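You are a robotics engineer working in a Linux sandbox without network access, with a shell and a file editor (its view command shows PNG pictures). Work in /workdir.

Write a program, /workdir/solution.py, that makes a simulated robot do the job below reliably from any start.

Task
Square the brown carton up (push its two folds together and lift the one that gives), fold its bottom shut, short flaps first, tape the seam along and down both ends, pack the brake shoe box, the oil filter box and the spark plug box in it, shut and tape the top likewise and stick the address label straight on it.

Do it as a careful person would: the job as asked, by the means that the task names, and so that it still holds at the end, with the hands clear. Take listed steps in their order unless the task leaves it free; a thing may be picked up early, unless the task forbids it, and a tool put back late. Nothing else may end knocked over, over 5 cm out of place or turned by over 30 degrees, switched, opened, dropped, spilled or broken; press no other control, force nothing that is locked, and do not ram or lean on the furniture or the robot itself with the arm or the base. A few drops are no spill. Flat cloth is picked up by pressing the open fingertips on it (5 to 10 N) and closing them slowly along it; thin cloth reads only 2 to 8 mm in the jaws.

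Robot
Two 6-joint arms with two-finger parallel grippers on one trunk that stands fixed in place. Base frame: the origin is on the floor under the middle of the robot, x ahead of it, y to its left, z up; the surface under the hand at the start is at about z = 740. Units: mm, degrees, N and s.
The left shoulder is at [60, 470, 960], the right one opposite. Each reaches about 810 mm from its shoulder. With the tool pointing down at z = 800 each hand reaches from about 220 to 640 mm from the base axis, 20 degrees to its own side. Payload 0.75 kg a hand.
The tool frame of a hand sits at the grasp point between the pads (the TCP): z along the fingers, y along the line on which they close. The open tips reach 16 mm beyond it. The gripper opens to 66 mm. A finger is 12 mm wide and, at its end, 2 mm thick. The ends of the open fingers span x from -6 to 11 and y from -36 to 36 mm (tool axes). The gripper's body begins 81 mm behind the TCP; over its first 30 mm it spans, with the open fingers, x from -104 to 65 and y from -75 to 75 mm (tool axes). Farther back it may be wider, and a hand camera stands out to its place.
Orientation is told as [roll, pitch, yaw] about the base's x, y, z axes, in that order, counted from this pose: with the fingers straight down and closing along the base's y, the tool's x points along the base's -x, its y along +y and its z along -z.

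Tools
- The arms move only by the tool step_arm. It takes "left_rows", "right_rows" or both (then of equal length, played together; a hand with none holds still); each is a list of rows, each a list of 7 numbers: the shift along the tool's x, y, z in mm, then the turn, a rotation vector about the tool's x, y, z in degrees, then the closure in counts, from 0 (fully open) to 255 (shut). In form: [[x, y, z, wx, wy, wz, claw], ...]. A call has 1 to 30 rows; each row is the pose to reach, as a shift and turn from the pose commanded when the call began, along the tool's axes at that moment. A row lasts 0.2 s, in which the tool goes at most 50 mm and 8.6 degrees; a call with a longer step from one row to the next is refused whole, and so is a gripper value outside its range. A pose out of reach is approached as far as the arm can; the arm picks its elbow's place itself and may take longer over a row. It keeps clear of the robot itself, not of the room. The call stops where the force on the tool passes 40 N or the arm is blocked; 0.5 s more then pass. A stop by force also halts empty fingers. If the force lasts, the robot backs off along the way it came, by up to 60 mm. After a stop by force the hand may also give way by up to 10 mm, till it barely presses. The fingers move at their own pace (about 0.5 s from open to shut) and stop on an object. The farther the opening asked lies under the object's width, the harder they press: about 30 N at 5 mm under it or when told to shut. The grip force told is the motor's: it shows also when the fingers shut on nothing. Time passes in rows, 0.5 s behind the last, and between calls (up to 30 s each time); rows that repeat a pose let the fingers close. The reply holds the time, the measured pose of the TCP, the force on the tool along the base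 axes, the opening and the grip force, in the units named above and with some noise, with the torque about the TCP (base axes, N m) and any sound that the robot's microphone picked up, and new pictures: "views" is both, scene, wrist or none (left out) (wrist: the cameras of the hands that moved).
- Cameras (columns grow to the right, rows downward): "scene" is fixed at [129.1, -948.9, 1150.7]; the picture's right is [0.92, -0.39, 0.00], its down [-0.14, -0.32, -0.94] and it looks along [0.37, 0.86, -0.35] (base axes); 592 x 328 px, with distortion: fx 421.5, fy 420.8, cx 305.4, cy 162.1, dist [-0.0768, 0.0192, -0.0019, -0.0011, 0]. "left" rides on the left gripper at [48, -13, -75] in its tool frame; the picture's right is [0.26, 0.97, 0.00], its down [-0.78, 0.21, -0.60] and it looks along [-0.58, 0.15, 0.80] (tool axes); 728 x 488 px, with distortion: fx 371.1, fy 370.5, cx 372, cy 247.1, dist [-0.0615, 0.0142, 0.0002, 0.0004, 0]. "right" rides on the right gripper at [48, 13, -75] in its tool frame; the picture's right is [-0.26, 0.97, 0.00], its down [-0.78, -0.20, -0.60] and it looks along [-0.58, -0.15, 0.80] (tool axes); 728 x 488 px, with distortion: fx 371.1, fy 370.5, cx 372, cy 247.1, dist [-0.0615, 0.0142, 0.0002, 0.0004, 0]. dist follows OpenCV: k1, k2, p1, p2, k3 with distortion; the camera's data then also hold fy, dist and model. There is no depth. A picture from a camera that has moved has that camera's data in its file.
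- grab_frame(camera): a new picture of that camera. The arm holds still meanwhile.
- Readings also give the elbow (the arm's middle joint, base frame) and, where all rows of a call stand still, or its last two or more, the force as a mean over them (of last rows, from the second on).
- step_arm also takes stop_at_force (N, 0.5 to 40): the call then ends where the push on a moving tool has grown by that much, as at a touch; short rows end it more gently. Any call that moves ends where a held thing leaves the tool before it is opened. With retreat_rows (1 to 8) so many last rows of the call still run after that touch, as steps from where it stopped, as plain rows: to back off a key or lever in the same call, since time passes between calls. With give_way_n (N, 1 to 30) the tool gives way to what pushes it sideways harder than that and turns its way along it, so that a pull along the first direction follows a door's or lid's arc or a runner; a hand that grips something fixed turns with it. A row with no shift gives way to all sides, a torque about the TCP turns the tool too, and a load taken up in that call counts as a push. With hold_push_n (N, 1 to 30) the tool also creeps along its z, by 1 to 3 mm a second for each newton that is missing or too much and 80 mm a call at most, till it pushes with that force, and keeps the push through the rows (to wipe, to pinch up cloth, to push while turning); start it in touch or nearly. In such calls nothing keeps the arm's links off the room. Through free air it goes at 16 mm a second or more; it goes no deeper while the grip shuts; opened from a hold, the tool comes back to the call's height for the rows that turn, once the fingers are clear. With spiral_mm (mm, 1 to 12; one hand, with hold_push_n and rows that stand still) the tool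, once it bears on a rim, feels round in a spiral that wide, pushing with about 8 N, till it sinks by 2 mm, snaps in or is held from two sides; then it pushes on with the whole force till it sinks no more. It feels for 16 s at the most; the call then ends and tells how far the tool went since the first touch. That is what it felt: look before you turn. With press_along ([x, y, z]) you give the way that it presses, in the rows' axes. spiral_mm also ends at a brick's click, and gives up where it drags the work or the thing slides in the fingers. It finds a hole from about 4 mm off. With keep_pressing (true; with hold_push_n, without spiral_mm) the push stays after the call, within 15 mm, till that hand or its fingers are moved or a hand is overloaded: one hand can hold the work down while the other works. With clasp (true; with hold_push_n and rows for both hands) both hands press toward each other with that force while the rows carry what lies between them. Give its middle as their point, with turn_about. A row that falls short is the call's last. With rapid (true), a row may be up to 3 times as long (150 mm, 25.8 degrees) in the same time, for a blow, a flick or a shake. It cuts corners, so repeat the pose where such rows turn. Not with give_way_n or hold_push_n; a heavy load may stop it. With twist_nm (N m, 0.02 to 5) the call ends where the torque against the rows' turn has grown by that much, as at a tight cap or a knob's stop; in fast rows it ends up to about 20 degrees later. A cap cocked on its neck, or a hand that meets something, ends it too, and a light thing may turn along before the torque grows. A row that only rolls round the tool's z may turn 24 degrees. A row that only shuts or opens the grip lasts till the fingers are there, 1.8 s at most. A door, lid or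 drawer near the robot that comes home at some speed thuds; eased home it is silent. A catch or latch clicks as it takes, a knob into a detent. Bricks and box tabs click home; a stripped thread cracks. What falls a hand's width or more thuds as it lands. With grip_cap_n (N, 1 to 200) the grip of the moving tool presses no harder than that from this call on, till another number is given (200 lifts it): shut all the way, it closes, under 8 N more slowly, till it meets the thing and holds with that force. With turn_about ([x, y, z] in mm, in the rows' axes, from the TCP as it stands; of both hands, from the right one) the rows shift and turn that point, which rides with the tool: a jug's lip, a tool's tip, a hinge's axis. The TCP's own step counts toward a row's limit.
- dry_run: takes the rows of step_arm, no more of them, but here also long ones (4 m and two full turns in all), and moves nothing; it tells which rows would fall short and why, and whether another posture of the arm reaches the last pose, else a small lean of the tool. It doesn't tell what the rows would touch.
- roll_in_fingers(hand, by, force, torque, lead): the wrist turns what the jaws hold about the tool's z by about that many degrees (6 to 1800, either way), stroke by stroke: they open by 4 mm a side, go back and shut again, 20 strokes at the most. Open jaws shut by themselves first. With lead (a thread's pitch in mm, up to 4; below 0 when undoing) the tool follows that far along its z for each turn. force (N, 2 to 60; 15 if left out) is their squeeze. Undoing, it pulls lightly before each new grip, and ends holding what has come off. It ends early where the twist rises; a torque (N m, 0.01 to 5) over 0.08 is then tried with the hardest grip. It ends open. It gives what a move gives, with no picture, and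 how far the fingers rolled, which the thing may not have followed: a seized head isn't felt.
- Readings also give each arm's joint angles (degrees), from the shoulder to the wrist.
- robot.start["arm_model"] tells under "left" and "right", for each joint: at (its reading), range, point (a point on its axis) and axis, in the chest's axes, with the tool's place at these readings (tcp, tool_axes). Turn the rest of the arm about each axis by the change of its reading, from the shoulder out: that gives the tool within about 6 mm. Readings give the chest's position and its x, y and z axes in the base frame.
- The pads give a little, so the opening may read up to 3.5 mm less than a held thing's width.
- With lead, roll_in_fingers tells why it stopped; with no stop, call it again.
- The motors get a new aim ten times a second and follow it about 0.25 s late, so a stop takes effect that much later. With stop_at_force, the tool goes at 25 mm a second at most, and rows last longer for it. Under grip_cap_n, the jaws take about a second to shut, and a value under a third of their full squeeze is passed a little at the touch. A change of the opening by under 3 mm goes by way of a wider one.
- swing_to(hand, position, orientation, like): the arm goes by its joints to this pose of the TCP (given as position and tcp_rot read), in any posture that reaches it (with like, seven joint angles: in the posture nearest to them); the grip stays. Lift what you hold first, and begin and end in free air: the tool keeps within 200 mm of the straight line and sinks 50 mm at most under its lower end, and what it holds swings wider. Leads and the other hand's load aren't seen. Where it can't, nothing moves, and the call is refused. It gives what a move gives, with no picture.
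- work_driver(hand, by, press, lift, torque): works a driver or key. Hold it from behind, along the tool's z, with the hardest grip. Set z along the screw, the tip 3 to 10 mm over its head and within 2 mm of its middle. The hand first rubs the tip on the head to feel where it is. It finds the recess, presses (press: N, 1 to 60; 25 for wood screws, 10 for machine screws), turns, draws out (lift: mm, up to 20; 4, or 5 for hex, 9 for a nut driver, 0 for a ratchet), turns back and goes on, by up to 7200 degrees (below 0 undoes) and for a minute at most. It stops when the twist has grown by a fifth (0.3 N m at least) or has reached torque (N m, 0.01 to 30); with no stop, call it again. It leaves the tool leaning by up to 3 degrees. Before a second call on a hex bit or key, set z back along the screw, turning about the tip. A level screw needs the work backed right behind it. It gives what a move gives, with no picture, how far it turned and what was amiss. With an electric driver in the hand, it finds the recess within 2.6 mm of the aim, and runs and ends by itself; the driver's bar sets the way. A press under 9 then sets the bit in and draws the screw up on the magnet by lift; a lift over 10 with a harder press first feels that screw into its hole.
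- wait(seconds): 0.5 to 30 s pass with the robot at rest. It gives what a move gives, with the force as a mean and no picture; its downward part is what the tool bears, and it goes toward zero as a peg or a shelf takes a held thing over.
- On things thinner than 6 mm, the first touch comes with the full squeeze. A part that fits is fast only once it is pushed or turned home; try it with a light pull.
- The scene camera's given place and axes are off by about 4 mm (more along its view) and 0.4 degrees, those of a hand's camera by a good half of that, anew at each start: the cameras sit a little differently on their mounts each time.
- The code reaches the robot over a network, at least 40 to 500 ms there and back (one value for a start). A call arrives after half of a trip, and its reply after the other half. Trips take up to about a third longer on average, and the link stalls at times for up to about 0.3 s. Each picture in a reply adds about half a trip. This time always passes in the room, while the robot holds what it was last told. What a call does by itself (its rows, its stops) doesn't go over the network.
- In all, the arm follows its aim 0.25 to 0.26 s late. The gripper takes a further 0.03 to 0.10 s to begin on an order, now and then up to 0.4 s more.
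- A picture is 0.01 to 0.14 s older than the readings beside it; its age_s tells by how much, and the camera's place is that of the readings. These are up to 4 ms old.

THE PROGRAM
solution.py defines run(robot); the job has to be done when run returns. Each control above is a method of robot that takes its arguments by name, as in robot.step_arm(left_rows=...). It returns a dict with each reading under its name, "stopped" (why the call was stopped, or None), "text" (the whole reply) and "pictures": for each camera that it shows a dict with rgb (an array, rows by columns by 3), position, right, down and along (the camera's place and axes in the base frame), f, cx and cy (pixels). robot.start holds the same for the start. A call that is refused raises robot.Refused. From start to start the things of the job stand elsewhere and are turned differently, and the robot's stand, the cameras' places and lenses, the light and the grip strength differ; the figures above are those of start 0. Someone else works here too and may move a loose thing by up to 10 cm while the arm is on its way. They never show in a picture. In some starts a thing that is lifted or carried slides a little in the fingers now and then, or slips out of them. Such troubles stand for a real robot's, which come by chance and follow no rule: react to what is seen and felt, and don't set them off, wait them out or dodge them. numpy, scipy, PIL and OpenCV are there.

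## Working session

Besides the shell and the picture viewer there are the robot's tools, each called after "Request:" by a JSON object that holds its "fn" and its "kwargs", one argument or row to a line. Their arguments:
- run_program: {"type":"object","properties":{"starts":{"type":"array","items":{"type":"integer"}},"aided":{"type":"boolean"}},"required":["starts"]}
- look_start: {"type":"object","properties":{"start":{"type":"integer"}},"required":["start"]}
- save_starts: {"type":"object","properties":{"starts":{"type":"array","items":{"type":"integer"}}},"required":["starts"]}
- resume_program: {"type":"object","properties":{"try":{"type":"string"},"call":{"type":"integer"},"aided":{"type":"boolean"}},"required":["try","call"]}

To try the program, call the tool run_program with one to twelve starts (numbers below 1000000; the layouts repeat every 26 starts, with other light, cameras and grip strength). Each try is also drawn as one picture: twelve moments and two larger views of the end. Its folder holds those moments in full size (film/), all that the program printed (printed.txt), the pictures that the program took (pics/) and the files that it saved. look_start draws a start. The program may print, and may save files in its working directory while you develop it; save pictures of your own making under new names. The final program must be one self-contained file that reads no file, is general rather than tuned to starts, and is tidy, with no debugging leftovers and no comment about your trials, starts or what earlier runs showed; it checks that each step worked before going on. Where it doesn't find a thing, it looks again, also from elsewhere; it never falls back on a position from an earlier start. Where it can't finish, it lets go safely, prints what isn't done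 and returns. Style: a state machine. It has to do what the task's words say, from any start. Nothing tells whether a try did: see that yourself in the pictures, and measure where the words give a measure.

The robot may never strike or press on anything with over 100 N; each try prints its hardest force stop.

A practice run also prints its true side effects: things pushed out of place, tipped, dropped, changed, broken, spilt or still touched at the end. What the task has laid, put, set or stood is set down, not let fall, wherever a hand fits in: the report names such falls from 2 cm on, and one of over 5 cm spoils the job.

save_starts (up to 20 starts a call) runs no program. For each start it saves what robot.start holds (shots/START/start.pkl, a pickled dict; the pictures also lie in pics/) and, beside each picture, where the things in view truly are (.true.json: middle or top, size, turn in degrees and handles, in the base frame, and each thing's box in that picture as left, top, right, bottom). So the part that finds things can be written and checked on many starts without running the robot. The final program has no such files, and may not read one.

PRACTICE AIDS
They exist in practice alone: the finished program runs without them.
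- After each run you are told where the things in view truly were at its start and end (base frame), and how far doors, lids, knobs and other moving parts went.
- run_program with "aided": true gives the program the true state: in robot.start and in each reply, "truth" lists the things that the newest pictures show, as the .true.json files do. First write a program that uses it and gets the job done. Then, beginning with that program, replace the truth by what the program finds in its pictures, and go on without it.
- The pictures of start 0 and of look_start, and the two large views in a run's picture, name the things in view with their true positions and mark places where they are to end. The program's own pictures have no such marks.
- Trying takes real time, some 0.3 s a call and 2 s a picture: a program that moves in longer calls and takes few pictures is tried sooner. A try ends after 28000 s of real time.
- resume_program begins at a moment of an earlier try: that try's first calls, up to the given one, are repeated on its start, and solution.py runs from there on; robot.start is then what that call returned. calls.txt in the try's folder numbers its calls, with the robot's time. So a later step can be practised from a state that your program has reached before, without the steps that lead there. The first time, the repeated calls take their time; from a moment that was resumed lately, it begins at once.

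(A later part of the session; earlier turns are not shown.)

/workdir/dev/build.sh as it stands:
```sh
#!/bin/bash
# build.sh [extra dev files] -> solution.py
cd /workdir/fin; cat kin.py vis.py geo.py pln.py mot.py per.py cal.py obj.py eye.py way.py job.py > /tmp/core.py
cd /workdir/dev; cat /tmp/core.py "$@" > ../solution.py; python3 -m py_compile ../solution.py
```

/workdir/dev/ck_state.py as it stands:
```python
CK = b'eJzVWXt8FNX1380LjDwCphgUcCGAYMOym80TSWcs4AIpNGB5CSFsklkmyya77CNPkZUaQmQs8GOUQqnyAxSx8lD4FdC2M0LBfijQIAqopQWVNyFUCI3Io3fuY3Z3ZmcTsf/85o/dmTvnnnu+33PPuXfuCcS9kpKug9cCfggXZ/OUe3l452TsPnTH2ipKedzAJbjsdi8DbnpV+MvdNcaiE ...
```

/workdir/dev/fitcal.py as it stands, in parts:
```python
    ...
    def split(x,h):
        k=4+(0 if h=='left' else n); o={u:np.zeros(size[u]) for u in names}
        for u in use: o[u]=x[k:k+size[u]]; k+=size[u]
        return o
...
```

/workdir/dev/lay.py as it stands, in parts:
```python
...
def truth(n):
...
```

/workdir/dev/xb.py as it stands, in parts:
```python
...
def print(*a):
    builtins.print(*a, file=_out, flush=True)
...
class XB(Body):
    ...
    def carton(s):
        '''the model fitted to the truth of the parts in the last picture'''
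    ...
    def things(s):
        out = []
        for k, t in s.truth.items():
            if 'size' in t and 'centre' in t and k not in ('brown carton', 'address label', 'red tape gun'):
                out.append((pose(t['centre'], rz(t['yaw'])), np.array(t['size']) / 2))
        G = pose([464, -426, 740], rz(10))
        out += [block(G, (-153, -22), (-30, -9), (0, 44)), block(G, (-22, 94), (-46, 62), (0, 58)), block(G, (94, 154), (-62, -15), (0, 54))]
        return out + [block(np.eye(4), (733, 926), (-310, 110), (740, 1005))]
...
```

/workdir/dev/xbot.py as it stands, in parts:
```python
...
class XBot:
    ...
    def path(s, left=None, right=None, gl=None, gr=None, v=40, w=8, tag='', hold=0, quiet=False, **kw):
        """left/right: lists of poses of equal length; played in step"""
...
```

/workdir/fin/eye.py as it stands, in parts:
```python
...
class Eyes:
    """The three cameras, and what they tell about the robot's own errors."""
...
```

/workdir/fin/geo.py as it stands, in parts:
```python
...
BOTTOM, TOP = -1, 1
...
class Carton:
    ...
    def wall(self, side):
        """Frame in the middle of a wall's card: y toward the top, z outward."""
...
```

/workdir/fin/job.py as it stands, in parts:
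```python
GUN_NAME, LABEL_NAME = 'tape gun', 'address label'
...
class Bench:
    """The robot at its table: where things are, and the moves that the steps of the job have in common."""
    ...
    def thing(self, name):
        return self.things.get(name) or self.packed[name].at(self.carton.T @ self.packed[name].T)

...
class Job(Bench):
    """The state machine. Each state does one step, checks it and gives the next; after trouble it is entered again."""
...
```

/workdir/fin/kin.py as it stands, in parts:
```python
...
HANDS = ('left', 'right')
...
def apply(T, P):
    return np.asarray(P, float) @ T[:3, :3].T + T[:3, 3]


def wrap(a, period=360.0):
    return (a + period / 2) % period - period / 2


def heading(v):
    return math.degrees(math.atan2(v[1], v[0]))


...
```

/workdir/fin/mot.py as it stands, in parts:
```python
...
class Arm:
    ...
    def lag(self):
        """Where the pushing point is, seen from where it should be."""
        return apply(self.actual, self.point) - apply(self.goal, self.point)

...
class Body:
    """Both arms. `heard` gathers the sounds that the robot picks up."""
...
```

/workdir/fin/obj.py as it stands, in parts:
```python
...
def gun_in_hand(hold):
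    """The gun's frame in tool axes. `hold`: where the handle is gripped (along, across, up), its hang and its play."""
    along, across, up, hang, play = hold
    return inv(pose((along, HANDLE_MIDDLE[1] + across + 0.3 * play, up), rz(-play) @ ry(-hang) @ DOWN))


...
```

View /workdir/start0/pics/000_scene.png

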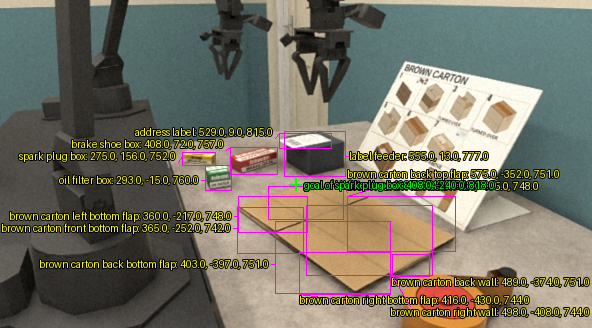

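```bash
cd /workdir; df -h . | tail -1; ls runs/051_start5; head -5 runs/051_start5/calls.txt | cut -c1-200; ls runs/051_start5/pics | head -8; ls runs/050*; tail -3 runs/050*/calls.txt | cut -c1-150; python3 - <<'E'
import json
d=json.load(open('/workdir/shots/0/pics/000_scene.true.json'))
for t in (d if isinstance(d,list) else d['things']): print({k:v for k,v in t.items() if k!='box'})
E
cat dev/mont.py; sed -n 1,46p fin/per.py; sed -n 94,237p fin/per.py
```

```text
/dev/vda        252G  3.0G   79G   4% /
calls.txt
film
film.png
log.pkl
out.txt
pics
printed.txt
solution.py
start.pkl
states.pkl
truth.pkl
views.pkl
1 3.6 s step_arm
2 8.1 s step_arm
3 8.3 s grab_frame
4 10.7 s step_arm
5 10.8 s grab_frame
000_left.json
000_left.png
000_right.json
000_right.png
000_scene.json
000_scene.png
004_left.json
004_left.png
calls.txt
film
film.png
log.pkl
out.txt
pics
printed.txt
solution.py
states.pkl
views.pkl
340 559.0 s grab_frame
341 561.4 s step_arm
342 561.6 s grab_frame
{'name': 'brown carton', 'centre': [451.0, -229.0, 742.0], 'size': [220.0, 101.0, 4.0], 'yaw': -75.0, 'tilt': 0, 'foot_top_z': [740.0, 743.0]}
{'name': 'brake shoe box', 'centre': [408.0, 72.0, 757.0], 'size': [116.0, 54.0, 34.0], 'yaw': 19.0, 'tilt': 0, 'foot_top_z': [740.0, 774.0]}
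{'name': 'brown carton inside', 'top': [408.0, -240.0, 818.0], 'size': [208.0, 138.0], 'yaw': -75.0}
{'name': 'oil filter box', 'centre': [293.0, -15.0, 760.0], 'size': [50.0, 50.0, 40.0], 'yaw': 180.0, 'tilt': 0, 'foot_top_z': [740.0, 780.0]}
{'name': 'spark plug box', 'centre': [275.0, 156.0, 752.0], 'size': [86.0, 24.0, 24.0], 'yaw': 144.0, 'tilt': 0, 'foot_top_z': [740.0, 764.0]}
{'name': 'address label', 'centre': [529.0, 9.0, 815.0], 'size': [76.0, 114.0, 0.0], 'yaw': -81.0, 'tilt': 0, 'foot_top_z': [814.0, 816.0]}
{'name': 'brown carton back bottom flap', 'centre': [403.0, -397.0, 751.0], 'handles': [[383.0, -439.0, 751.0]], 'moves': 'turns', 'axis': [0.25, -0.97, 0.0], 'pivot': [440.0, -387.0, 751.0], 'now': 0.0, 'shut_open': [90.0, 0.0]}
{'name': 'brown carton back wall', 'centre': [489.0, -374.0, 751.0], 'moves': 'turns', 'axis': [-0.97, -0.25, 0.0], 'pivot': [517.0, -481.0, 749.0], 'now': 178.0, 'shut_open': [90.0, 0.0]}
{'name': 'brown carton front bottom flap', 'centre': [365.0, -252.0, 742.0], 'handles': [[328.0, -225.0, 742.0]], 'moves': 'turns', 'axis': [-0.25, 0.97, 0.0], 'pivot': [402.0, -242.0, 742.0], 'now': 0.0, 'shut_open': [90.0, 0.0]}
{'name': 'brown carton left bottom flap', 'centre': [360.0, -217.0, 748.0], 'handles': [[338.0, -247.0, 749.0]], 'moves': 'turns', 'axis': [0.25, -0.97, 0.03], 'pivot': [397.0, -207.0, 748.0], 'now': 0.0, 'shut_open': [90.0, 0.0]}
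{'name': 'brown carton left wall', 'centre': [442.0, -195.0, 748.0], 'moves': 'turns', 'axis': [-0.97, -0.25, 0.0], 'pivot': [461.0, -268.0, 749.0], 'now': 2.0, 'shut_open': [90.0, 0.0]}
{'name': 'brown carton right bottom flap', 'centre': [416.0, -430.0, 744.0], 'handles': [[381.0, -414.0, 744.0]], 'moves': 'turns', 'axis': [-0.25, 0.97, -0.03], 'pivot': [453.0, -420.0, 744.0], 'now': -0.0, 'shut_open': [90.0, 0.0]}
{'name': 'brown carton right wall', 'centre': [498.0, -408.0, 744.0], 'moves': 'turns', 'axis': [-0.97, -0.25, 0.0], 'pivot': [479.0, -336.0, 743.0], 'now': 2.0, 'shut_open': [90.0, 0.0]}
{'name': 'brown carton back top flap', 'centre': [575.0, -352.0, 751.0], 'handles': [[604.0, -344.0, 751.0]], 'moves': 'turns', 'axis': [-0.25, 0.97, 0.0], 'pivot': [538.0, -361.0, 751.0], 'now': 0.0, 'shut_open': [90.0, 0.0]}
{'name': 'label feeder', 'centre': [555.0, 13.0, 777.0], 'size': [120.0, 118.0, 75.0], 'yaw': -81.0, 'tilt': 0, 'foot_top_z': [740.0, 815.0]}
{'name': 'brown carton front top flap', 'centre': [537.0, -207.0, 742.0], 'handles': [[566.0, -199.0, 742.0]], 'moves': 'turns', 'axis': [0.25, -0.97, 0.0], 'pivot': [500.0, -216.0, 742.0], 'now': 0.0, 'shut_open': [90.0, 0.0]}
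import sys, cv2, numpy as np
def mont(files, out, cols=3, scale=1.0, labels=None):
    ims=[]
    for i,f in enumerate(files):
        im=cv2.imread(f) if isinstance(f,str) else f
        if scale!=1: im=cv2.resize(im,None,fx=scale,fy=scale,interpolation=cv2.INTER_AREA if scale<1 else cv2.INTER_CUBIC)
        im=im.copy()
        lab=labels[i] if labels else (f[-34:] if isinstance(f,str) else str(i))
        cv2.putText(im,lab,(3,12),cv2.FONT_HERSHEY_SIMPLEX,0.42,(0,255,255),1,cv2.LINE_AA)
        ims.append(im)
    h=max(i.shape[0] for i in ims); w=max(i.shape[1] for i in ims)
    rows=(len(ims)+cols-1)//cols
    M=np.zeros((rows*h,cols*w,3),np.uint8)
    for i,im in enumerate(ims):
        M[(i//cols)*h:(i//cols)*h+im.shape[0],(i%cols)*w:(i%cols)*w+im.shape[1]]=im
    cv2.imwrite(out,M)
if __name__=='__main__':
    mont(sys.argv[4:],sys.argv[1],int(sys.argv[2]),float(sys.argv[3]))


def ramp(x, a, b):
    return np.clip((x - a) / (b - a), 0, 1)


class Colours(dict):
    """How much each pixel of a picture looks like each material, judged against the table's grey."""

    HUES = {'card': (58, 17, 0.16), 'tape': (59, 13, 0.5), 'red': (4, 24, 0.22), 'yellow': (85, 11, 0.32), 'green': (152, 24, 0.16)}

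    def __init__(self, rgb, grey=None):
        self.smooth = cv2.GaussianBlur(rgb.astype(np.float32), (0, 0), 0.9)
        log = np.log(self.smooth + 6)
        a, b = log[..., 0] - log[..., 1], log[..., 1] - log[..., 2]
        light = self.smooth.max(-1)
        table = (light > 90) & (light < 225) & (np.abs(a - 0.06) < 0.1) & (np.abs(b - 0.1) < 0.12)
        self.share = table.mean()
        self.grey = np.median([a[table], b[table]], axis=1) if self.share > 0.01 else vec(0.07, 0.11)
        self.light = light / (np.percentile(light[table], 60) if self.share > 0.01 else 160)
        grey = self.grey if grey is None else grey
        self.strength, self.hue = cv2.cartToPolar(a - float(grey[0]), b - float(grey[1]), angleInDegrees=True)

    def __missing__(self, name):
        if '+' in name:
            image = np.max([self[part] for part in name.split('+')], 0)
        elif name == 'white':
            image = ramp(self.light, 1.1, 1.25) * ramp(self.strength, 0.2, 0.12)
        elif name == 'paper':
            image = ramp(self.light, 0.6, 0.8) * ramp(self.strength, 0.27, 0.17)
        elif name == 'dark':
            image = ramp(self.light, 0.68, 0.52) * ramp(self.strength, 0.42, 0.32)
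        else:
            hue, spread, least = self.HUES[name]
            image = (ramp(np.abs(wrap(self.hue - hue)), spread + 5, spread - 2) * ramp(self.light, 0.14, 0.24)
                     * ramp(self.strength, 0.75 * least, 1.25 * least))
        self[name] = image.astype(np.float32)
        return self[name]


def sample(image, px):
    """The image's values at pixels given as an array of rows by columns by 2."""
    px = px.astype(np.float32)
    return cv2.remap(image, px[..., 0], px[..., 1], cv2.INTER_LINEAR)


def outline(view, shape, around, spacing):
    """The visible outline of a shape: each point's solid, its place on that, and place and outward way in the room."""
    eye = view.T[:3, 3]
    spacing = max(spacing, 3 * np.linalg.norm(shape[0][0][:3, 3] - eye) / view.K[0, 0])
    rims = [solid.rim(apply(inv(T), eye), spacing) if colour else (np.zeros((0, 3)),) * 2 for T, solid, colour in shape]
    part = np.repeat(np.arange(len(shape)), [len(r[0]) for r in rims])
    local = np.vstack([r[0] for r in rims])
    world = np.vstack([apply(s[0], r[0]) for s, r in zip(shape, rims)])
    out = np.vstack([r[1] @ s[0][:3, :3].T for s, r in zip(shape, rims)])
    depth = (world - eye) @ view.T[:3, 2]
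    keep = (depth > 30) & (world[:, 2] > TABLE - 2)
    pixel = depth[:, None] / view.K[0, 0]
    colours = np.array([str(s[2]) for s in shape])[part]
    for T, solid, colour in shape:
        for gap in (1.5, 4.5):
            met = solid.entry(T, eye, world + gap * pixel * out - eye)
            keep &= (met > 1) & ((colours != colour) & bool(colour) | np.isinf(met))
    part, local, world, out, pixel = part[keep], local[keep], world[keep], out[keep], pixel[keep]
    keep = np.ones(len(part), bool)
    for T, solid, _ in around + view.robot:
        keep &= solid.entry(T, eye, world + 2 * pixel * out - eye) > 1
    return part[keep], local[keep], world[keep], (out * pixel)[keep]


class Match:
    """Where a picture shows the outline of a shape, looked for within `reach` pixels of where it is expected."""

    def __init__(self, view, shape, around, reach, spacing):
        part, local, world, out = outline(view, shape, around, spacing)
        px = view.project(world)
        keep = view.shows(px)
        part, local, px, world, out = part[keep], local[keep], px[keep], world[keep], out[keep]
        self.view, self.expected, self.part = view, len(px), part
        if not len(px):
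            return
        way = view.project(world + out) - px
        along = view.project(world + np.cross(out, unit_rows(world - view.T[:3, 3]))) - px
        normal = unit_rows(along[:, ::-1] * (1, -1))
        normal *= np.sign((normal * way).sum(1))[:, None]
        steps = np.arange(-reach - 4, reach + 5)
        line = px[:, None] + steps[None, :, None] * normal[:, None]
        like = np.zeros(line.shape[:2])
        for colour in {shape[i][2] for i in part}:
            mine = np.array([shape[i][2] == colour for i in part])
            like[mine] = sample(view.colours[colour], line[mine])
        rgb, free = sample(view.colours.smooth, line), sample(view.free, line)
        slope = np.linalg.norm(rgb[:, 2:] - rgb[:, :-2], axis=-1)
        drop = (like[:, :-8] + like[:, 1:-7] + like[:, 2:-6] - like[:, 6:-2] - like[:, 7:-1] - like[:, 8:]) / 3
        peak = (slope[:, 3:-3] >= slope[:, 2:-4]) & (slope[:, 3:-3] > slope[:, 4:-2]) & (slope[:, 3:-3] > 9)
        good = peak & (drop > 0.35) & (free[:, :-8] * free[:, 4:-4] * free[:, 8:] > 0.9)
        score = good * drop ** 2 * np.sqrt(slope[:, 3:-3]) / (1 + (steps[4:-4] / reach) ** 2)
        found = np.flatnonzero(score.max(1) > 0)
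        best = score[found].argmax(1)
        a, b, c = (slope[found, best + k] for k in (2, 3, 4))
        shift = steps[best + 4] + (a - c) / (2 * (a - 2 * b + c))
        self.part, self.local, self.normal = part[found], local[found], normal[found]
        self.px = px[found] + shift[:, None] * self.normal

    def misses(self, frames, camera=None):
        """How many pixels the picture's outline lies outside the shape's, given the frames of its solids."""
        F = frames[self.part]
        world = np.einsum('nij,nj->ni', F[:, :3, :3], self.local) + F[:, :3, 3]
        return ((self.px - self.view.project(world, camera)) * self.normal).sum(1)


def unit_rows(a):
    return a / (np.linalg.norm(a, axis=-1, keepdims=True) + 1e-9)


def frames_of(shape):
    return np.array([s[0] for s in shape])


def descend(misses, x, doubt, scale, rounds=2, extra=None):
    """Robust Gauss-Newton steps; `doubt` is how far each unknown is expected to lie from zero."""
    for _ in range(rounds):
        r = misses(x)
        J = np.column_stack([(misses(x + 0.01 * e) - r) / 0.01 for e in np.eye(len(x))])
        weight = 0.3 / (scale ** 2 + r ** 2)
        H = J.T @ (J * weight[:, None]) + np.diag(1 / doubt ** 2)
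        x = x - np.linalg.solve(H, J.T @ (r * weight) + x / doubt ** 2)
    return x, np.sqrt(np.diag(np.linalg.inv(H)))


class Fit:
    """A shape, made by `build` from a few numbers, fitted to its outline in the pictures; `place` moves the cameras."""

    def __init__(self, views, build, doubt, around=(), reaches=(14, 8, 5, 3), spacing=5.0, start=None, place=None):
        self.x, self.error = np.zeros(len(doubt)) if start is None else start, np.array(doubt, float)
        self.support, self.count, self.expected = 0.0, 0, 0
        for reach in reaches:
            shape = build(self.x)
            tried = [Match(view, shape, list(around), max(3, round(reach * view.keen)), spacing) for view in views]
            matches, self.expected = [m for m in tried if len(m.part)], sum(m.expected for m in tried)
            if not matches:
                return

            def misses(x):
                frames = frames_of(build(x))
                return np.concatenate([m.misses(frames, place(m.view, x) if place else None) for m in matches])

            self.x, self.error = descend(misses, self.x, np.array(doubt, float), max(1.0, reach / 4))
            for view in views if place else ():
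                view.T = place(view, self.x)
        self.count = int((np.abs(misses(self.x)) < 2.5).sum())
        self.support = self.count / self.expected


def shifted(T, x):
    """A pose moved over the table by x[0], x[1] and turned by x[2] degrees."""
    return pose(T[:3, 3] + (x[0], x[1], 0), rz(x[2]) @ T[:3, :3])


def hunt(views, build, radius, turns_tried, around=(), step=8.0):
    """The shift and turn at which a shape's outline agrees best with the colours in the pictures."""
    axis = np.arange(-(radius // step), radius // step + 1) * step
    shifts = np.array([(x, y, 0) for x in axis for y in axis if math.hypot(x, y) <= radius + step / 2])
    best = (-np.inf, np.zeros(3))
    for turn in turns_tried:
        shape, score = build(vec(0, 0, turn)), np.zeros(len(shifts))
        for view in views:
            part, _, world, out = outline(view, shape, list(around), 2 * step)
            for colour in {shape[i][2] for i in part}:
                mine = np.array([shape[i][2] == colour for i in part])
                inner, outer = (view.project(world[mine] + side * step * unit_rows(out[mine]) + shifts[:, None]) for side in (-0.8, 0.8))
                like, free = view.colours[colour], view.free
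                score += ((sample(like, inner) - sample(like, outer)) * sample(free, outer)).sum(1)
        if score.max() > best[0]:
            best = (score.max(), vec(*shifts[score.argmax(), :2], turn))
    return best[1]


def thickest(views, colour, level, size, barred=()):
    """The place (x, y) on a level where the pictures show most of a colour within a square of that size."""
    grid = np.stack(np.meshgrid(np.arange(100, 900, 4.0), np.arange(-850, 650, 4.0), [level], indexing='ij'), -1)[:, :, 0]
    seen, total = 1.0, 0.0
    for view in views:
        px, ray = view.project(grid), unit_rows(grid - view.T[:3, 3])
        weight = sample(view.free, px) * (ray @ view.T[:3, 2] > 0.3) * ray[..., 2] ** 2
        seen, total = seen + 3 * weight, total + weight * sample(view.colours[colour], px)
    share = cv2.blur(total / seen, (round(size / 4),) * 2)
    for point, radius in barred:
        share[np.linalg.norm(grid[..., :2] - point[:2], axis=-1) < radius] = 0
    return grid.reshape(-1, 3)[share.argmax(), :2]
```

```bash
cd /workdir/dev; cat > wrap.py <<'E'


# ---- dev wrapper (not part of the final program)
import pickle, zlib, base64, io, time, traceback, sys
np.set_printoptions(suppress=True, precision=1, linewidth=200)
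LOG = open('out.txt', 'w'); DET = open('det.txt', 'w')
STOP_AT = globals().get('STOP_AT'); CK = globals().get('CK')
def log(*a): print(*a, file=LOG, flush=True); print(*a, file=DET, flush=True)
class D: n = 0; t = 0; truth = {}; fresh = {}; robot = None; pics = []
class Pk(pickle.Pickler):
    def persistent_id(s, o):
        if isinstance(o, type) and globals().get(o.__name__) is o: return o.__name__
        if o is D.robot: return 'ROBOT'
class Un(pickle.Unpickler):
    def persistent_load(s, p): return D.robot if p == 'ROBOT' else globals()[p]
def dump(o, name):
    f = io.BytesIO(); Pk(f).dump(o); open(name, 'wb').write(zlib.compress(f.getvalue()))
_call, _look, _fit_carton, _fit_hold, _locate = Body.call, Eyes.look, fit_carton, fit_hold, locate
def call(s, name, **a):
    try: r = _call(s, name, **a)
    except NoWay as e: log('  REFUSED', str(e)[:200]); raise
    D.n += 1; D.t = r.get('t', D.t)
    if name == 'grab_frame':
        for t in r.get('truth') or []: D.truth[t['name']] = D.fresh[t['name']] = t
    else:
        D.fresh = {}
        hs = [h for h in HANDS if h + '_rows' in a or a.get('hand') == h]
        who = '>'.join(f'{f.name}:{f.lineno}' for f in traceback.extract_stack()[:-1] if f.name not in ('call', 'send', 'run', 'enter', '<module>', 'play') and 'solution' in f.filename)
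        snd = ' '.join(l for l in r['text'].splitlines() if l.startswith('heard'))
        D.pending = (hs, f'{D.n} t{D.t:.0f} {who} rows{len(a.get(hs[0] + "_rows", []))} {snd} {r["stopped"] or ""}', r)
        if r['stopped']: log(f'  #{D.n} STOP {r["stopped"][:110]} in {who}')
        D.body = s
    return r
D.pending = None
def flush():
    if D.pending:
        hs, line, r = D.pending; D.pending = None
        print(line, *[f'| {h[0]} at{apply(D.body.arm[h].actual, D.body.arm[h].point).round()} lag{D.body.arm[h].lag()} p{D.body.arm[h].press} F{np.round(r[h + "_force"])} w{D.body.arm[h].width}' for h in hs], file=DET, flush=True)
def call2(s, name, **a):
    flush(); return call(s, name, **a)
Body.call = call2
def look(s, c):
    v = _look(s, c); v.n = D.n
    dump(dict(n=D.n, camera=c, T=v.T, robot=v.robot, open=getattr(v, 'open', 0), q=getattr(v, 'q', 0), truth=dict(D.fresh),
              tool={h: (a.actual, a.width) for h, a in s.body.arm.items()}, carton=D.job.carton, things=D.job.things, packed=D.job.packed, hold=D.job.hold), f'v{D.n:03d}.pk')
    return v
Eyes.look = look
def kerr(k):
    out = []
    for name, t in D.fresh.items():
        w = name.split()
        if name == 'brown carton': out.insert(0, f'front{k.wall("front")[:3, 3] - t["centre"]}')
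        elif name == 'brown carton left wall': out.append(f'shear {k.shear:.0f}/{t["now"]:.0f}')
        elif name == 'brown carton back wall': out.insert(0, f'back{k.wall("back")[:3, 3] - t["centre"]}')
        elif name.endswith('flap') and (w[3] == 'top') == (k.T[2, 1] > 0): out.append(f'{w[2][0]}{w[3][0]} {k.flaps[w[2], TOP if w[3] == "top" else BOTTOM]:.0f}/{t["now"]:.0f}')
    return f'({k.T[0, 3]:.0f},{k.T[1, 3]:.0f},{k.yaw:.0f}) ' + ' '.join(out)
def terr(name, th):
    t = D.truth.get('red tape gun' if name == GUN_NAME else name)
    return f'{name[:5]}{th.T[:2, 3].round()}' + (f'{np.append(th.T[:2, 3] - t["centre"][:2], wrap(heading(th.T[:3, 0]) - t["yaw"], 90))}' if t and 'yaw' in t else '')
def fit_carton(views, carton, around, radius=0.0):
    k, f = _fit_carton(views, carton, around, radius)
    if len(views) > 1 or radius: log(f'  #{D.n} fit_carton r{radius} {f.support:.2f} n{f.count} moved {k.T[:2, 3] - carton.T[:2, 3]} {wrap(k.yaw - carton.yaw):.0f}', kerr(k))
    return k, f
def fit_hold(view, tool, width, hold, doubt):
    h, f = _fit_hold(view, tool, width, hold, doubt); t = D.fresh.get('red tape gun')
    log(f'  #{D.n} hold {h} {f.support:.2f} n{f.count}', (apply(tool @ gun_in_hand(h), (0, 0, 29)) - t['centre']) if t else ''); return h, f
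_sight = Bench.sight
def sight(s, name, hand):
    r = _sight(s, name, hand); log(f'  #{D.n} sight', terr(name, s.thing(name)), 'NONE' if r is None else ''); return r
Bench.sight = sight
def enter(s, state):
    flush(); name = state.__name__
    dump((s, name, D.n), f'ck{D.n:03d}_{name}.pk'); log(f'#{D.n} t{D.t:.0f} cpu{time.process_time():.0f} == {name}')
    if STOP_AT and STOP_AT(s, name): raise SystemError
    try: return state()
    except Trouble as e:
        log(f'  #{D.n} TROUBLE', e, '>'.join(f'{f.name}:{f.lineno}' for f in traceback.extract_tb(sys.exc_info()[2])[1:])); raise
    finally:
        if name == 'survey' and s.carton: D.fresh = D.truth; log('  ', kerr(s.carton)[:70], *[terr(n, t) for n, t in s.things.items() if n != LABEL_NAME])
Job.enter = enter
def run(robot):
    D.robot = robot
    if CK: job, name, D.n = Un(io.BytesIO(zlib.decompress(base64.b64decode(CK)))).load()
    else: job, name = Job(robot), 'survey'
    D.job = job
    try: globals().get('EXPERIMENT', lambda j, n: j.run(getattr(j, n)))(job, name)
    except SystemError: pass
    except Exception: log(traceback.format_exc()[-900:])
    flush(); log(f'#{D.n} t{D.t:.0f} cpu{time.process_time():.0f} END')
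E
cat > ck.py <<'E'
# ck.py RUN CALL -> ck_state.py
import sys,glob,base64
f=glob.glob(f'/workdir/runs/{sys.argv[1]}*/ck{int(sys.argv[2]):03d}_*.pk'); f.sort(key=__import__('os').path.getmtime); print(f[-1])
open('/workdir/dev/ck_state.py','w').write(f'\nCK={base64.b64encode(open(f[-1],"rb").read())!r}\n')
E
echo "STOP_AT=lambda s,n: n=='label'" > stop.py
./build.sh stop.py wrap.py
```

```text
(no output)
```

Request:
{"fn": "run_program", "kwargs": {
  "starts": [0,5,11],
  "aided": true
}}

```text
start 0: the program ran to its end; ended at 604 s after 305 calls; force stops 0; side effects: none; picture: runs/052_start0/film.png
truly, at the start (base frame, mm): brown carton middle [451.0, -229.0, 742.0], turned -75.0 degrees; brake shoe box middle [408.0, 72.0, 757.0], turned 19.0 degrees; brown carton inside top [408.0, -240.0, 818.0], turned -75.0 degrees; oil filter box middle [293.0, -15.0, 760.0], turned 180.0 degrees; spark plug box middle [275.0, 156.0, 752.0], turned 144.0 degrees; address label middle [529.0, 9.0, 815.0], turned -81.0 degrees; brown carton back bottom flap middle [403.0, -397.0, 751.0], turned to 0.0 degrees (shut 90.0, open 0.0); brown carton back wall middle [489.0, -374.0, 751.0], turned to 178.0 degrees (shut 90.0, open 0.0); brown carton front bottom flap middle [365.0, -252.0, 742.0], turned to 0.0 degrees (shut 90.0, open 0.0); brown carton left bottom flap middle [360.0, -217.0, 748.0], turned to 0.0 degrees (shut 90.0, open 0.0); brown carton left wall middle [442.0, -195.0, 748.0], turned to 2.0 degrees (shut 90.0, open 0.0); brown carton right bottom flap middle [416.0, -430.0, 744.0], turned to -0.0 degrees (shut 90.0, open 0.0); brown carton right wall middle [498.0, -408.0, 744.0], turned to 2.0 degrees (shut 90.0, open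 0.0); brown carton back top flap middle [575.0, -352.0, 751.0], turned to 0.0 degrees (shut 90.0, open 0.0); label feeder middle [555.0, 13.0, 777.0], turned -81.0 degrees; brown carton front top flap middle [537.0, -207.0, 742.0], turned to 0.0 degrees (shut 90.0, open 0.0)
truly, at the end (base frame, mm): brown carton middle [350.0, -236.0, 742.0], turned -88.0 degrees; brake shoe box middle [373.0, 267.0, 757.0], turned 28.0 degrees; brown carton inside top [306.0, -237.0, 818.0], turned -88.0 degrees; oil filter box middle [492.0, 189.0, 760.0], turned -150.0 degrees; spark plug box middle [553.0, 306.0, 752.0], turned -1.0 degrees; address label middle [529.0, 9.0, 815.0], turned -81.0 degrees; brown carton left bottom flap middle [264.0, -203.0, 748.0], turned to 0.0 degrees (shut 90.0, open 0.0); brown carton left wall middle [349.0, -201.0, 748.0], turned to 2.0 degrees (shut 90.0, open 0.0); brown carton front bottom flap middle [262.0, -238.0, 742.0], turned to 0.2 degrees (shut 90.0, open 0.0); brown carton right bottom flap middle [271.0, -423.0, 744.0], turned to 0.1 degrees (shut 90.0, open 0.0); brown carton back bottom flap middle [266.0, -388.0, 751.0], turned to 0.0 degrees (shut 90.0, open 0.0); brown carton right wall middle [356.0, -421.0, 744.0], turned to 2.0 degrees (shut 90.0, open 0.0); brown carton back wall middle [355.0, -386.0, 751.0], turned to 178.0 degrees (shut 90.0, open 0.0); brown carton left top flap middle [434.0, -198.0, 748.0], turned to 0.0 degrees (shut 90.0, open 0.0); brown carton right top flap middle [441.0, -418.0, 744.0], turned to 0.0 degrees (shut 90.0, open 0.0); brown carton back top flap middle [443.0, -383.0, 751.0], turned to 0.0 degrees (shut 90.0, open 0.0)
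truly, parts that move: brown carton back bottom flap turns from 90 (shut) to 0 (open) degrees: 0 at the start, 0 to 0 on the way, 0 at the end; brown carton back wall turns from 90 (shut) to 0 (open) degrees: 178 at the start, 178 to 178 on the way, 178 at the end; brown carton front bottom flap turns from 90 (shut) to 0 (open) degrees: 0 at the start, 0 to 0.2 on the way, 0.2 at the end; brown carton left bottom flap turns from 90 (shut) to 0 (open) degrees: 0 at the start, 0 to 0 on the way, 0 at the end; brown carton left wall turns from 90 (shut) to 0 (open) degrees: 2 at the start, 2 to 2 on the way, 2 at the end; brown carton right bottom flap turns from 90 (shut) to 0 (open) degrees: -0 at the start, -0 to 0.1 on the way, 0.1 at the end; brown carton right wall turns from 90 (shut) to 0 (open) degrees: 2 at the start, 2 to 2 on the way, 2 at the end; brown carton back top flap turns from 90 (shut) to 0 (open) degrees: 0 at the start, 0 to 0 on the way, 0 at the end
make_room: the brake shoe box has been moved
square: the carton has not stayed square
square: the carton has not stayed square
square: the carton has not stayed square
square: the carton has not stayed square
Not done: square and what follows it.

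start 5: the program ran to its end; ended at 941 s after 510 calls; force stops 0; side effects: none; picture: runs/052_start5/film.png
truly, at the start (base frame, mm): brown carton middle [372.0, -103.0, 742.0], turned -74.0 degrees; brake shoe box middle [261.0, 172.0, 757.0], turned -42.0 degrees; brown carton inside top [330.0, -116.0, 818.0], turned -74.0 degrees; oil filter box middle [375.0, 332.0, 760.0], turned -121.0 degrees; spark plug box middle [413.0, 73.0, 752.0], turned -168.0 degrees; address label middle [481.0, 185.0, 815.0], turned -81.0 degrees; brown carton left bottom flap middle [281.0, -93.0, 748.0], turned to 0.0 degrees (shut 90.0, open 0.0); brown carton left wall middle [363.0, -69.0, 748.0], turned to 2.0 degrees (shut 90.0, open 0.0); brown carton front bottom flap middle [287.0, -128.0, 742.0], turned to 0.0 degrees (shut 90.0, open 0.0); brown carton back bottom flap middle [329.0, -272.0, 751.0], turned to 0.0 degrees (shut 90.0, open 0.0); brown carton left top flap middle [444.0, -46.0, 748.0], turned to 0.0 degrees (shut 90.0, open 0.0); brown carton back wall middle [414.0, -247.0, 751.0], turned to 178.0 degrees (shut 90.0, open 0.0); brown carton front top flap middle [458.0, -79.0, 742.0], turned to 0.0 degrees (shut 90.0, open 0.0); label feeder middle [507.0, 189.0, 777.0], turned -81.0 degrees; brown carton back top flap middle [499.0, -223.0, 751.0], turned to 0.0 degrees (shut 90.0, open 0.0); leaflet middle [662.0, -126.0, 873.0], turned -81.0 degrees
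truly, at the end (base frame, mm): brake shoe box middle [313.0, 231.0, 757.0], turned -30.0 degrees; brown carton inside top [312.0, -110.0, 818.0], turned -92.0 degrees; oil filter box middle [375.0, 332.0, 760.0], turned -121.0 degrees; spark plug box middle [294.0, 409.0, 752.0], turned -120.0 degrees; address label middle [481.0, 185.0, 815.0], turned -81.0 degrees; brown carton right wall middle [351.0, -297.0, 744.0], turned to 2.0 degrees (shut 90.0, open 0.0); brown carton right bottom flap middle [266.0, -294.0, 744.0], turned to 0.1 degrees (shut 90.0, open 0.0); brown carton left bottom flap middle [273.0, -74.0, 748.0], turned to 0.0 degrees (shut 90.0, open 0.0); brown carton left wall middle [358.0, -76.0, 748.0], turned to 2.0 degrees (shut 90.0, open 0.0); brown carton back wall middle [352.0, -261.0, 751.0], turned to 178.0 degrees (shut 90.0, open 0.0); brown carton back bottom flap middle [263.0, -258.0, 751.0], turned to 0.0 degrees (shut 90.0, open 0.0); brown carton front bottom flap middle [268.0, -109.0, 742.0], turned to 0.1 degrees (shut 90.0, open 0.0); brown carton right top flap middle [436.0, -299.0, 744.0], turned to 0.1 degrees (shut 90.0, open 0.0); brown carton back top flap middle [441.0, -264.0, 751.0], turned to 0.0 degrees (shut 90.0, open 0.0); brown carton left top flap middle [443.0, -79.0, 748.0], turned to 0.0 degrees (shut 90.0, open 0.0); brown carton front top flap middle [446.0, -114.0, 742.0], turned to 0.1 degrees (shut 90.0, open 0.0)
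truly, parts that move: brown carton left bottom flap turns from 90 (shut) to 0 (open) degrees: 0 at the start, 0 to 0 on the way, 0 at the end; brown carton left wall turns from 90 (shut) to 0 (open) degrees: 2 at the start, 2 to 2 on the way, 2 at the end; brown carton front bottom flap turns from 90 (shut) to 0 (open) degrees: 0 at the start, 0 to 0.1 on the way, 0.1 at the end; brown carton back bottom flap turns from 90 (shut) to 0 (open) degrees: 0 at the start, 0 to 0 on the way, 0 at the end; brown carton left top flap turns from 90 (shut) to 0 (open) degrees: 0 at the start, 0 to 0 on the way, 0 at the end; brown carton back wall turns from 90 (shut) to 0 (open) degrees: 178 at the start, 178 to 178 on the way, 178 at the end; brown carton front top flap turns from 90 (shut) to 0 (open) degrees: 0 at the start, 0 to 0.1 on the way, 0.1 at the end; brown carton back top flap turns from 90 (shut) to 0 (open) degrees: 0 at the start, 0 to 0 on the way, 0 at the end
square: the carton has not stayed square
square: the carton has not stayed square
square: the carton has not stayed square
square: the carton has not stayed square
Not done: square and what follows it.

start 11: the program ran to its end; ended at 1651 s after 725 calls; force stops 3, the hardest at 52 N; side effects: none; picture: runs/052_start11/film.png
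truly, at the start (base frame, mm): brown carton middle [440.0, -25.0, 742.0], turned -90.0 degrees; brake shoe box middle [375.0, 225.0, 757.0], turned 0.0 degrees; brown carton inside top [395.0, -25.0, 818.0], turned -90.0 degrees; oil filter box middle [446.0, 360.0, 760.0], turned 148.0 degrees; spark plug box middle [341.0, 160.0, 752.0], turned 167.0 degrees; address label middle [545.0, 220.0, 815.0], turned -90.0 degrees; brown carton front bottom flap middle [351.0, -25.0, 742.0], turned to 0.0 degrees (shut 90.0, open 0.0); brown carton back bottom flap middle [351.0, -175.0, 751.0], turned to 0.0 degrees (shut 90.0, open 0.0); brown carton left bottom flap middle [355.0, 10.0, 748.0], turned to 0.0 degrees (shut 90.0, open 0.0); brown carton back wall middle [440.0, -175.0, 751.0], turned to 178.0 degrees (shut 90.0, open 0.0); brown carton left wall middle [440.0, 10.0, 748.0], turned to 2.0 degrees (shut 90.0, open 0.0); label feeder middle [571.0, 220.0, 777.0], turned -90.0 degrees; brown carton front top flap middle [529.0, -25.0, 742.0], turned to 0.0 degrees (shut 90.0, open 0.0); brown carton left top flap middle [525.0, 10.0, 748.0], turned to 0.0 degrees (shut 90.0, open 0.0); brown carton back top flap middle [529.0, -175.0, 751.0], turned to 0.0 degrees (shut 90.0, open 0.0); red tape gun middle [464.0, -426.0, 769.0], turned 10.0 degrees
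truly, at the end (base frame, mm): brake shoe box middle [442.0, -70.0, 764.0], turned -8.0 degrees; oil filter box middle [414.0, -123.0, 766.0], turned -9.0 degrees; spark plug box middle [451.0, -85.0, 791.0], turned -9.0 degrees; address label middle [545.0, 220.0, 815.0], turned -90.0 degrees; brown carton front top flap middle [350.0, -90.0, 881.0], turned to -9.7 degrees (shut 90.0, open 0.0); brown carton left top flap middle [426.0, -174.0, 842.0], turned to 85.8 degrees (shut 90.0, open 0.0); brown carton back top flap middle [502.0, -109.0, 881.0], turned to 10.3 degrees (shut 90.0, open 0.0); brown carton right top flap middle [439.0, -27.0, 843.0], turned to 84.7 degrees (shut 90.0, open 0.0); brown carton front bottom flap middle [394.0, -95.0, 742.0], turned to 89.9 degrees (shut 90.0, open 0.0); brown carton left bottom flap middle [426.0, -173.0, 746.0], turned to 89.7 degrees (shut 90.0, open 0.0); brown carton back wall middle [509.0, -109.0, 792.0], turned to 88.8 degrees (shut 90.0, open 0.0); brown carton back bottom flap middle [470.0, -105.0, 742.0], turned to 89.9 degrees (shut 90.0, open 0.0)
truly, parts that move: brown carton front bottom flap turns from 90 (shut) to 0 (open) degrees: 0 at the start, -1.7 to 90.3 on the way, 89.9 at the end; brown carton back bottom flap turns from 90 (shut) to 0 (open) degrees: 0 at the start, -1.4 to 90.4 on the way, 89.9 at the end; brown carton left bottom flap turns from 90 (shut) to 0 (open) degrees: 0 at the start, 0 to 167.6 on the way, 89.7 at the end; brown carton back wall turns from 90 (shut) to 0 (open) degrees: 178 at the start, 45 to 178 on the way, 88.8 at the end; brown carton left wall turns from 90 (shut) to 0 (open) degrees: 2 at the start, 2 to 135 on the way, 91.2 at the end; brown carton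 front top flap turns from 90 (shut) to 0 (open) degrees: 0 at the start, -33 to 2.4 on the way, -9.7 at the end; brown carton left top flap turns from 90 (shut) to 0 (open) degrees: 0 at the start, 0 to 158.9 on the way, 85.8 at the end; brown carton back top flap turns from 90 (shut) to 0 (open) degrees: 0 at the start, -35.8 to 41.2 on the way, 10.3 at the end
square: the carton has not stayed square
tape: the tape has not gone down the end
fold_short: stopped in row 11 (right hand): the force on the tool passed its limit at 48 N (the readings are from after the stop); the commanded pose is now the measured one
fold_long: stopped in row 9 (right hand): the force on the tool passed its limit at 52 N (the readings are from after the stop); the commanded pose is now the measured one
fold_long: stopped in row 5 (right hand): the force on the tool passed its limit at 50 N (the readings are from after the stop); the commanded pose is now the measured one
fold_long: the left arm finds no clear way
fold_long: the left arm finds no clear way
Not done: fold_long and what follows it.
```

```bash
cd /workdir; cut -c1-210 runs/052_start11/out.txt
```

```text
#0 t0 cpu1 == survey
   (443,-100,-90) back[ 2.7 -0.4 -0.3] front[ 2.6 -0.5 -0.5] bb 0/0 shear tape [ 467. -426.][ 3.5 -0.5 -0.1] label[574. 220.][ 3.  -0.3 -0.1] brake[377. 225.][ 1.9 -0.3 -0.2] oil f[448. 360.][ 2.3  0.1 -0.1] sp
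#31 t76 cpu21 == make_room
  #36 sight brake[377. 225.][2.4 0.2 0.2] 
  #56 sight brake[310. 309.][ 0.9  0.9 -0.3] 
#56 t135 cpu22 == make_room
  #60 sight spark[342. 160.][ 1.2  0.1 -0.3] 
  #76 sight spark[332. 450.][1.5 0.1 0.3] 
#76 t178 cpu23 == make_room
#76 t178 cpu23 == square
  #96 fit_carton r0.0 0.97 n400 moved [15.2  3.3] -1 (405,-127,-94) back[ 3.3 -0.4  1.1] front[ 4.   0.  -0.5] lb 0/0 bb 0/0 fb 0/0 shear 3/2
  #122 fit_carton r50 0.38 n199 moved [ -2.8 -17.3] 1 (408,-72,-94) back[ 10.8 141.  144.4] front[ 4.2 -2.8 -0.5] bb 3/0 lb 5/0 shear 88/2 fb 3/0
  #122 fit_carton r50 0.96 n518 moved [ -2.1 -15.1] 2 (403,-142,-92) back[ 2.8 -0.7  0.3] front[ 2.3 -0.9 -0.5] bb 0/0 lb 0/0 shear 2/2 fb 0/0
  #122 fit_carton r50 0.71 n396 moved [ -2.9 -21.8] 2 (403,-139,-93) back[ 2.9  5.  32.5] front[ 2.2 -0.  -0.5] bb 16/0 lb 1/0 shear 15/2 fb 3/0
  #122 fit_carton r50 0.37 n179 moved [ -1.6 -18.3] 3 (406,-108,-92) back[  8.1  67.  122.1] front[ 3.8 -0.3  2. ] bb 5/0 lb 1/0 shear 57/2 fb -1/0
  #122 TROUBLE the carton has not stayed square square:2047>need:1664
  #134 fit_carton r0.0 0.82 n364 moved [-1.1  0. ] -1 (402,-142,-93) back[ 1.1 -0.6  1.1] bb 0/0 lb 0/0 shear 3/2 fb 0/0 rb 0/0
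#134 t297 cpu31 == square
  #160 fit_carton r50 0.94 n435 moved [ 3.7 -4. ] -2 (410,-74,-95) back[ 2.3 -2.6  0.4] front[ 2.8 -1.7 -0.5] rb 0/0 lb 1/0 bb -1/0 shear 88/88 fb 0/0
  #160 fit_carton r50 0.23 n125 moved [-0.8  0.6] -1 (401,-141,-94) back[ -11.4 -141.9 -144.3] front[-0.2  2.6 -0.5] rb 0/0 lb 0/0 bb 0/0 shear 2/88 fb 0/0
  #160 fit_carton r50 0.29 n146 moved [-6.3  6.9] -4 (396,-125,-97) back[ -18.1 -109.4  -44.1] front[-3.5  2.4 11.9] rb 0/0 lb 3/0 bb -2/0 shear 38/88 fb -9/0
  #160 fit_carton r50 0.40 n185 moved [2.3 6.3] -1 (406,-98,-94) back[ -3.  -53.6  -9.3] front[1.5 0.5 1.8] rb 0/0 lb -1/0 bb -8/0 shear 67/88 fb -2/0
#160 t361 cpu34 == stand
  #178 fit_carton r0.0 0.92 n530 moved [ 4.3 -1.8] 2 (404,-92,-105) back[ 3.4 -0.9  0.8] front[ 3.2 -0.7  0.8] rb -1/0 lb 0/0 fb 0/0 bb -1/0 shear 85/85
#178 t415 cpu43 == fold_short
  #186 STOP stopped in row 5 (right hand): the held thing left the tool; the commanded pose is now the measured one in <lambda>:2383>fold_short:2092>move:659>call2:2337
  #198 fit_carton r0.0 0.89 n509 moved [11.7 -0.9] 0 (416,-93,-105) back[ 2.3 -1.4  0.8] front[ 2.7 -1.1  0.8] fb -1/-1 rb 88/86 lb 88/89 bb -1/-1 shear 87/87
#198 t452 cpu47 == fold_long
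#208 t481 cpu50 == tape
  #212 sight tape [ 464. -427.][ 0.2 -0.7  0.5] 
  #221 hold [-100.3    0.2   28.3   79.3    0.7] 0.34 n95 [ 9.1 -1.   0.7]
  #226 hold [-91.5   0.6  27.3  82.8  -1. ] 0.48 n126 [ 3.1 -7.1  2.1]
  #228 hold [-94.    0.6  28.   81.    4. ] 0.32 n87 [ 6.9 -5.4  3.6]
  #231 hold [-87.4   0.1  28.3  80.2   3.4] 0.40 n108 [  4.  -11.8   2.9]
  #234 hold [-85.5  -0.3  28.6  80.2  -2.5] 0.35 n58 [  2.9 -14.4   1.9]
  #253 hold [-92.3   0.6  27.3  82.1  -1.6] 0.38 n100 [ 5.4 -3.4  4.4]
  #259 sight tape [ 461. -430.][ 0.5 -0.4  0.1] 
  #268 fit_carton r0.0 0.90 n502 moved [-10.  -16.5] -5 (406,-109,-110) back[5.8 0.8 0.8] front[ 5.1 -0.3  0.8] rb 90/90 lb 90/90 fb 90/90 bb 90/90 shear 92/91
  #268 TROUBLE the tape has not gone down the end tape:2166>need:1664
  #281 fit_carton r0.0 0.91 n564 moved [-0.8 -0.5] 0 (405,-110,-110) back[ 4.9 -0.2  0.8] front[ 4.5 -0.3  0.8] rb 90/90 lb 90/90 fb 90/90 shear 91/91 bb 90/90
#281 t630 cpu60 == tape
#281 t630 cpu60 == fold_long
#291 t654 cpu62 == tape
  #297 sight tape [ 460. -430.][ 0.  -0.2  0.3] 
  #305 hold [-98.7   0.3  28.6  79.7   0.7] 0.34 n93 [ 9.  -1.3  0.2]
  #308 hold [-99.2   0.4  28.2  82.4   0.3] 0.46 n124 [5.9 1.2 1.8]
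  #310 hold [-100.2    0.8   27.9   80.5    1.8] 0.36 n103 [9.7 0.1 1.2]
  #313 hold [-98.8  -0.   29.5  79.9   1.8] 0.33 n92 [ 7.5 -1.1  0.3]
  #316 hold [-100.1    0.5   28.6   80.     0.6] 0.42 n115 [ 8.3  0.8 -0.7]
  #333 hold [-97.6   1.8  27.6  80.7   1.2] 0.45 n129 [ 8.1 -1.6  0.3]
  #339 sight tape [ 447. -431.][ 0.3 -0.7  0.5] 
  #347 fit_carton r0.0 0.90 n512 moved [-13.7 -20.7] 3 (392,-130,-108) back[ 4.8 -0.8  0.8] front[ 3.3 -3.   0.8] rb 90/90 lb 90/90 fb 90/90 bb 90/90 shear 93/91
#347 t779 cpu69 == turn
  #386 fit_carton r0.0 0.93 n540 moved [ 1.9 -2.3] -5 (402,-92,68) back[ 2.9 -1.   0.8] front[ 2.  -1.5  0.8] lb 90/90 rb 90/90 bb 90/90 fb 90/90 shear 91/91
#386 t884 cpu79 == turn
#386 t884 cpu79 == tape
  #393 sight tape [ 447. -431.][ 0.3 -0.5  0.3] 
  #399 hold [-102.5    0.8   23.7   85.     0.9] 0.31 n92 [ 6.6 -2.3 -1.7]
  #402 hold [-93.1   0.7  23.7  85.3  -1.1] 0.44 n126 [ 2.1 -7.6  1.1]
  #404 hold [-95.2   0.1  23.4  86.7   6. ] 0.38 n112 [ 2.7 -4.8  4.2]
  #406 hold [-94.2  -0.1  23.7  86.5   6.6] 0.39 n113 [ 1.5 -5.9  2.7]
  #409 hold [-93.    0.8  24.4  84.2  -1.1] 0.37 n104 [ 3.8 -9.2  1.4]
  #426 hold [-98.7   0.5  26.1  84.4  -1.5] 0.37 n106 [14.8 -0.2  6.8]
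  #432 sight tape [ 438. -434.][ 0.1 -1.2 -0.1] 
  #441 fit_carton r0.0 0.87 n499 moved [ 1.2 -3.3] -0 (403,-96,68) back[ 4.5 -0.5  0.8] front[ 3.9 -2.5  0.8] lb 90/90 rb 90/90 bb 90/90 shear 91/91 fb 90/90
#441 t1010 cpu85 == flip
  #461 fit_carton r0.0 0.87 n437 moved [ 6.2 -0.1] 1 (406,10,81) back[ 0.9 -1.6  0.3] front[ 0.6 -0.6 -0.7] lt 2/0 rt 1/0 ft 4/1 shear 92/91 bt -1/-0
#461 t1071 cpu94 == spread
  #479 fit_carton r0.0 0.78 n313 moved [-1.  -0.5] 6 (405,9,87) back[ 2.8 -2.3  0.3] front[ 2.6  1.1 -0.7] lt -2/0 rt 0/0 ft -30/-29 shear 93/91 bt -31/-31
#479 t1108 cpu98 == pack
  #483 sight brake[309. 309.][ 0.1  0.9 -0.2] 
  #504 sight brake[415.  41.][ 2.9 -2.5  0.3] 
#504 t1158 cpu100 == pack
  #508 sight oil f[447. 361.][1.1 0.8 0.1] 
  #523 sight oil f[387. -13.][2.  0.1 0.8] 
#523 t1201 cpu101 == pack
  #526 sight spark[332. 450.][1.1 0.1 0.3] 
  #541 sight spark[424.  29.][ 1.8 -1.8  0. ] 
#541 t1244 cpu102 == pack
#541 t1244 cpu102 == fold_short
  #561 fit_carton r0.0 0.90 n438 moved [2.5 2.5] 0 (402,-108,73) back[ 3.3 -0.6  0.3] front[ 3.7  0.6 -0.7] lt 2/0 ft -29/-29 rt -0/0 shear 92/91 bt -32/-31
  #570 STOP stopped in row 4 (right hand): the held thing left the tool; the commanded pose is now the measured one in <lambda>:2383>fold_short:2092>move:659>call2:2337
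  #582 fit_carton r0.0 0.87 n355 moved [4.8 1.5] -1 (407,-106,72) back[ 3.7 -1.3  0.3] front[ 4.  -0.7 -0.7] ft -29/-28 lt 88/86 rt 88/85 shear 92/91 bt -31/-31
#582 t1342 cpu117 == fold_long
  #603 fit_carton r0.0 0.71 n201 moved [-1.1  0.1] -1 (406,-106,71) back[ 1.6 -3.6  0.3] front[ 3.7  0.9 -0.7] lt 88/86 bt -27/-4 shear 93/91 ft -10/-10 rt 88/85
#603 t1390 cpu120 == fold_short
  #605 STOP stopped in row 11 (right hand): the force on the tool passed its limit at 48 N (the readings are from after th in <lambda>:2383>fold_short:2088>approach:1742>begin:1707>travel:713>call2:2337
  #605 TROUBLE stopped in row 11 (right hand): the force on the tool passed its limit at 48 N (the readings are from after the stop); the commanded pose is now the measured one fold_short:2088>approach:1742>beg
  #619 fit_carton r0.0 0.94 n248 moved [0.4 0.3] 1 (407,-106,71) back[ 2.7 -1.4  0.3] front[ 3.4 -0.6 -0.7] lt 88/86 shear 92/91 ft -10/-10 bt -5/-4 rt 88/85
#619 t1415 cpu124 == fold_short
  #637 fit_carton r0.0 0.94 n117 moved [-1.1  2.1] 0 (405,-103,72) back[1.4 0.3 0.3] front[ 2.5  2.  -0.7] shear 92/91 lt 88/86 bt -5/-4 ft -9/-10 rt 88/85
#637 t1460 cpu127 == fold_long
  #654 STOP stopped in row 9 (right hand): the force on the tool passed its limit at 52 N (the readings are from after the in <lambda>:2383>fold_long:2109>glance:1733>views_of:1727>begin:1707>travel:713>call2:2
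  #654 TROUBLE stopped in row 9 (right hand): the force on the tool passed its limit at 52 N (the readings are from after the stop); the commanded pose is now the measured one fold_long:2109>glance:1733>views_o
  #668 fit_carton r0.0 0.87 n211 moved [ 0.4 -2.3] -0 (406,-106,71) front[ 2.6 -1.2 -0.7] back[ 2.2 -1.3  0.3] lt 88/86 shear 91/91 ft -10/-10 bt -4/-4 rt 88/85
#668 t1519 cpu132 == fold_long
  #691 fit_carton r0.0 0.91 n261 moved [17.2 13.5] 8 (423,-92,79) back[ 3.4 -0.9  0.3] front[ 3.7 -1.5 -0.7] lt 88/86 ft -9/-10 bt 11/11 shear 91/91 rt 88/85
#691 t1564 cpu136 == fold_short
  #711 fit_carton r0.0 0.90 n311 moved [-2.1  1.2] 0 (421,-91,79) front[ 1.7  0.1 -0.7]
#711 t1596 cpu140 == fold_long
  #716 STOP stopped in row 5 (right hand): the force on the tool passed its limit at 50 N (the readings are from after the in <lambda>:2383>fold_long:2105>approach:1742>begin:1708>settle:739>call2:2337
  #716 TROUBLE stopped in row 5 (right hand): the force on the tool passed its limit at 50 N (the readings are from after the stop); the commanded pose is now the measured one fold_long:2105>approach:1742>begin
#719 t1617 cpu148 == fold_long
  #719 TROUBLE the left arm finds no clear way fold_long:2105>approach:1742>begin:1712>park:1717>travel:706
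#722 t1634 cpu160 == fold_long
  #722 TROUBLE the left arm finds no clear way fold_long:2105>approach:1742>begin:1712>park:1717>travel:706
#725 t1651 cpu172 END
```

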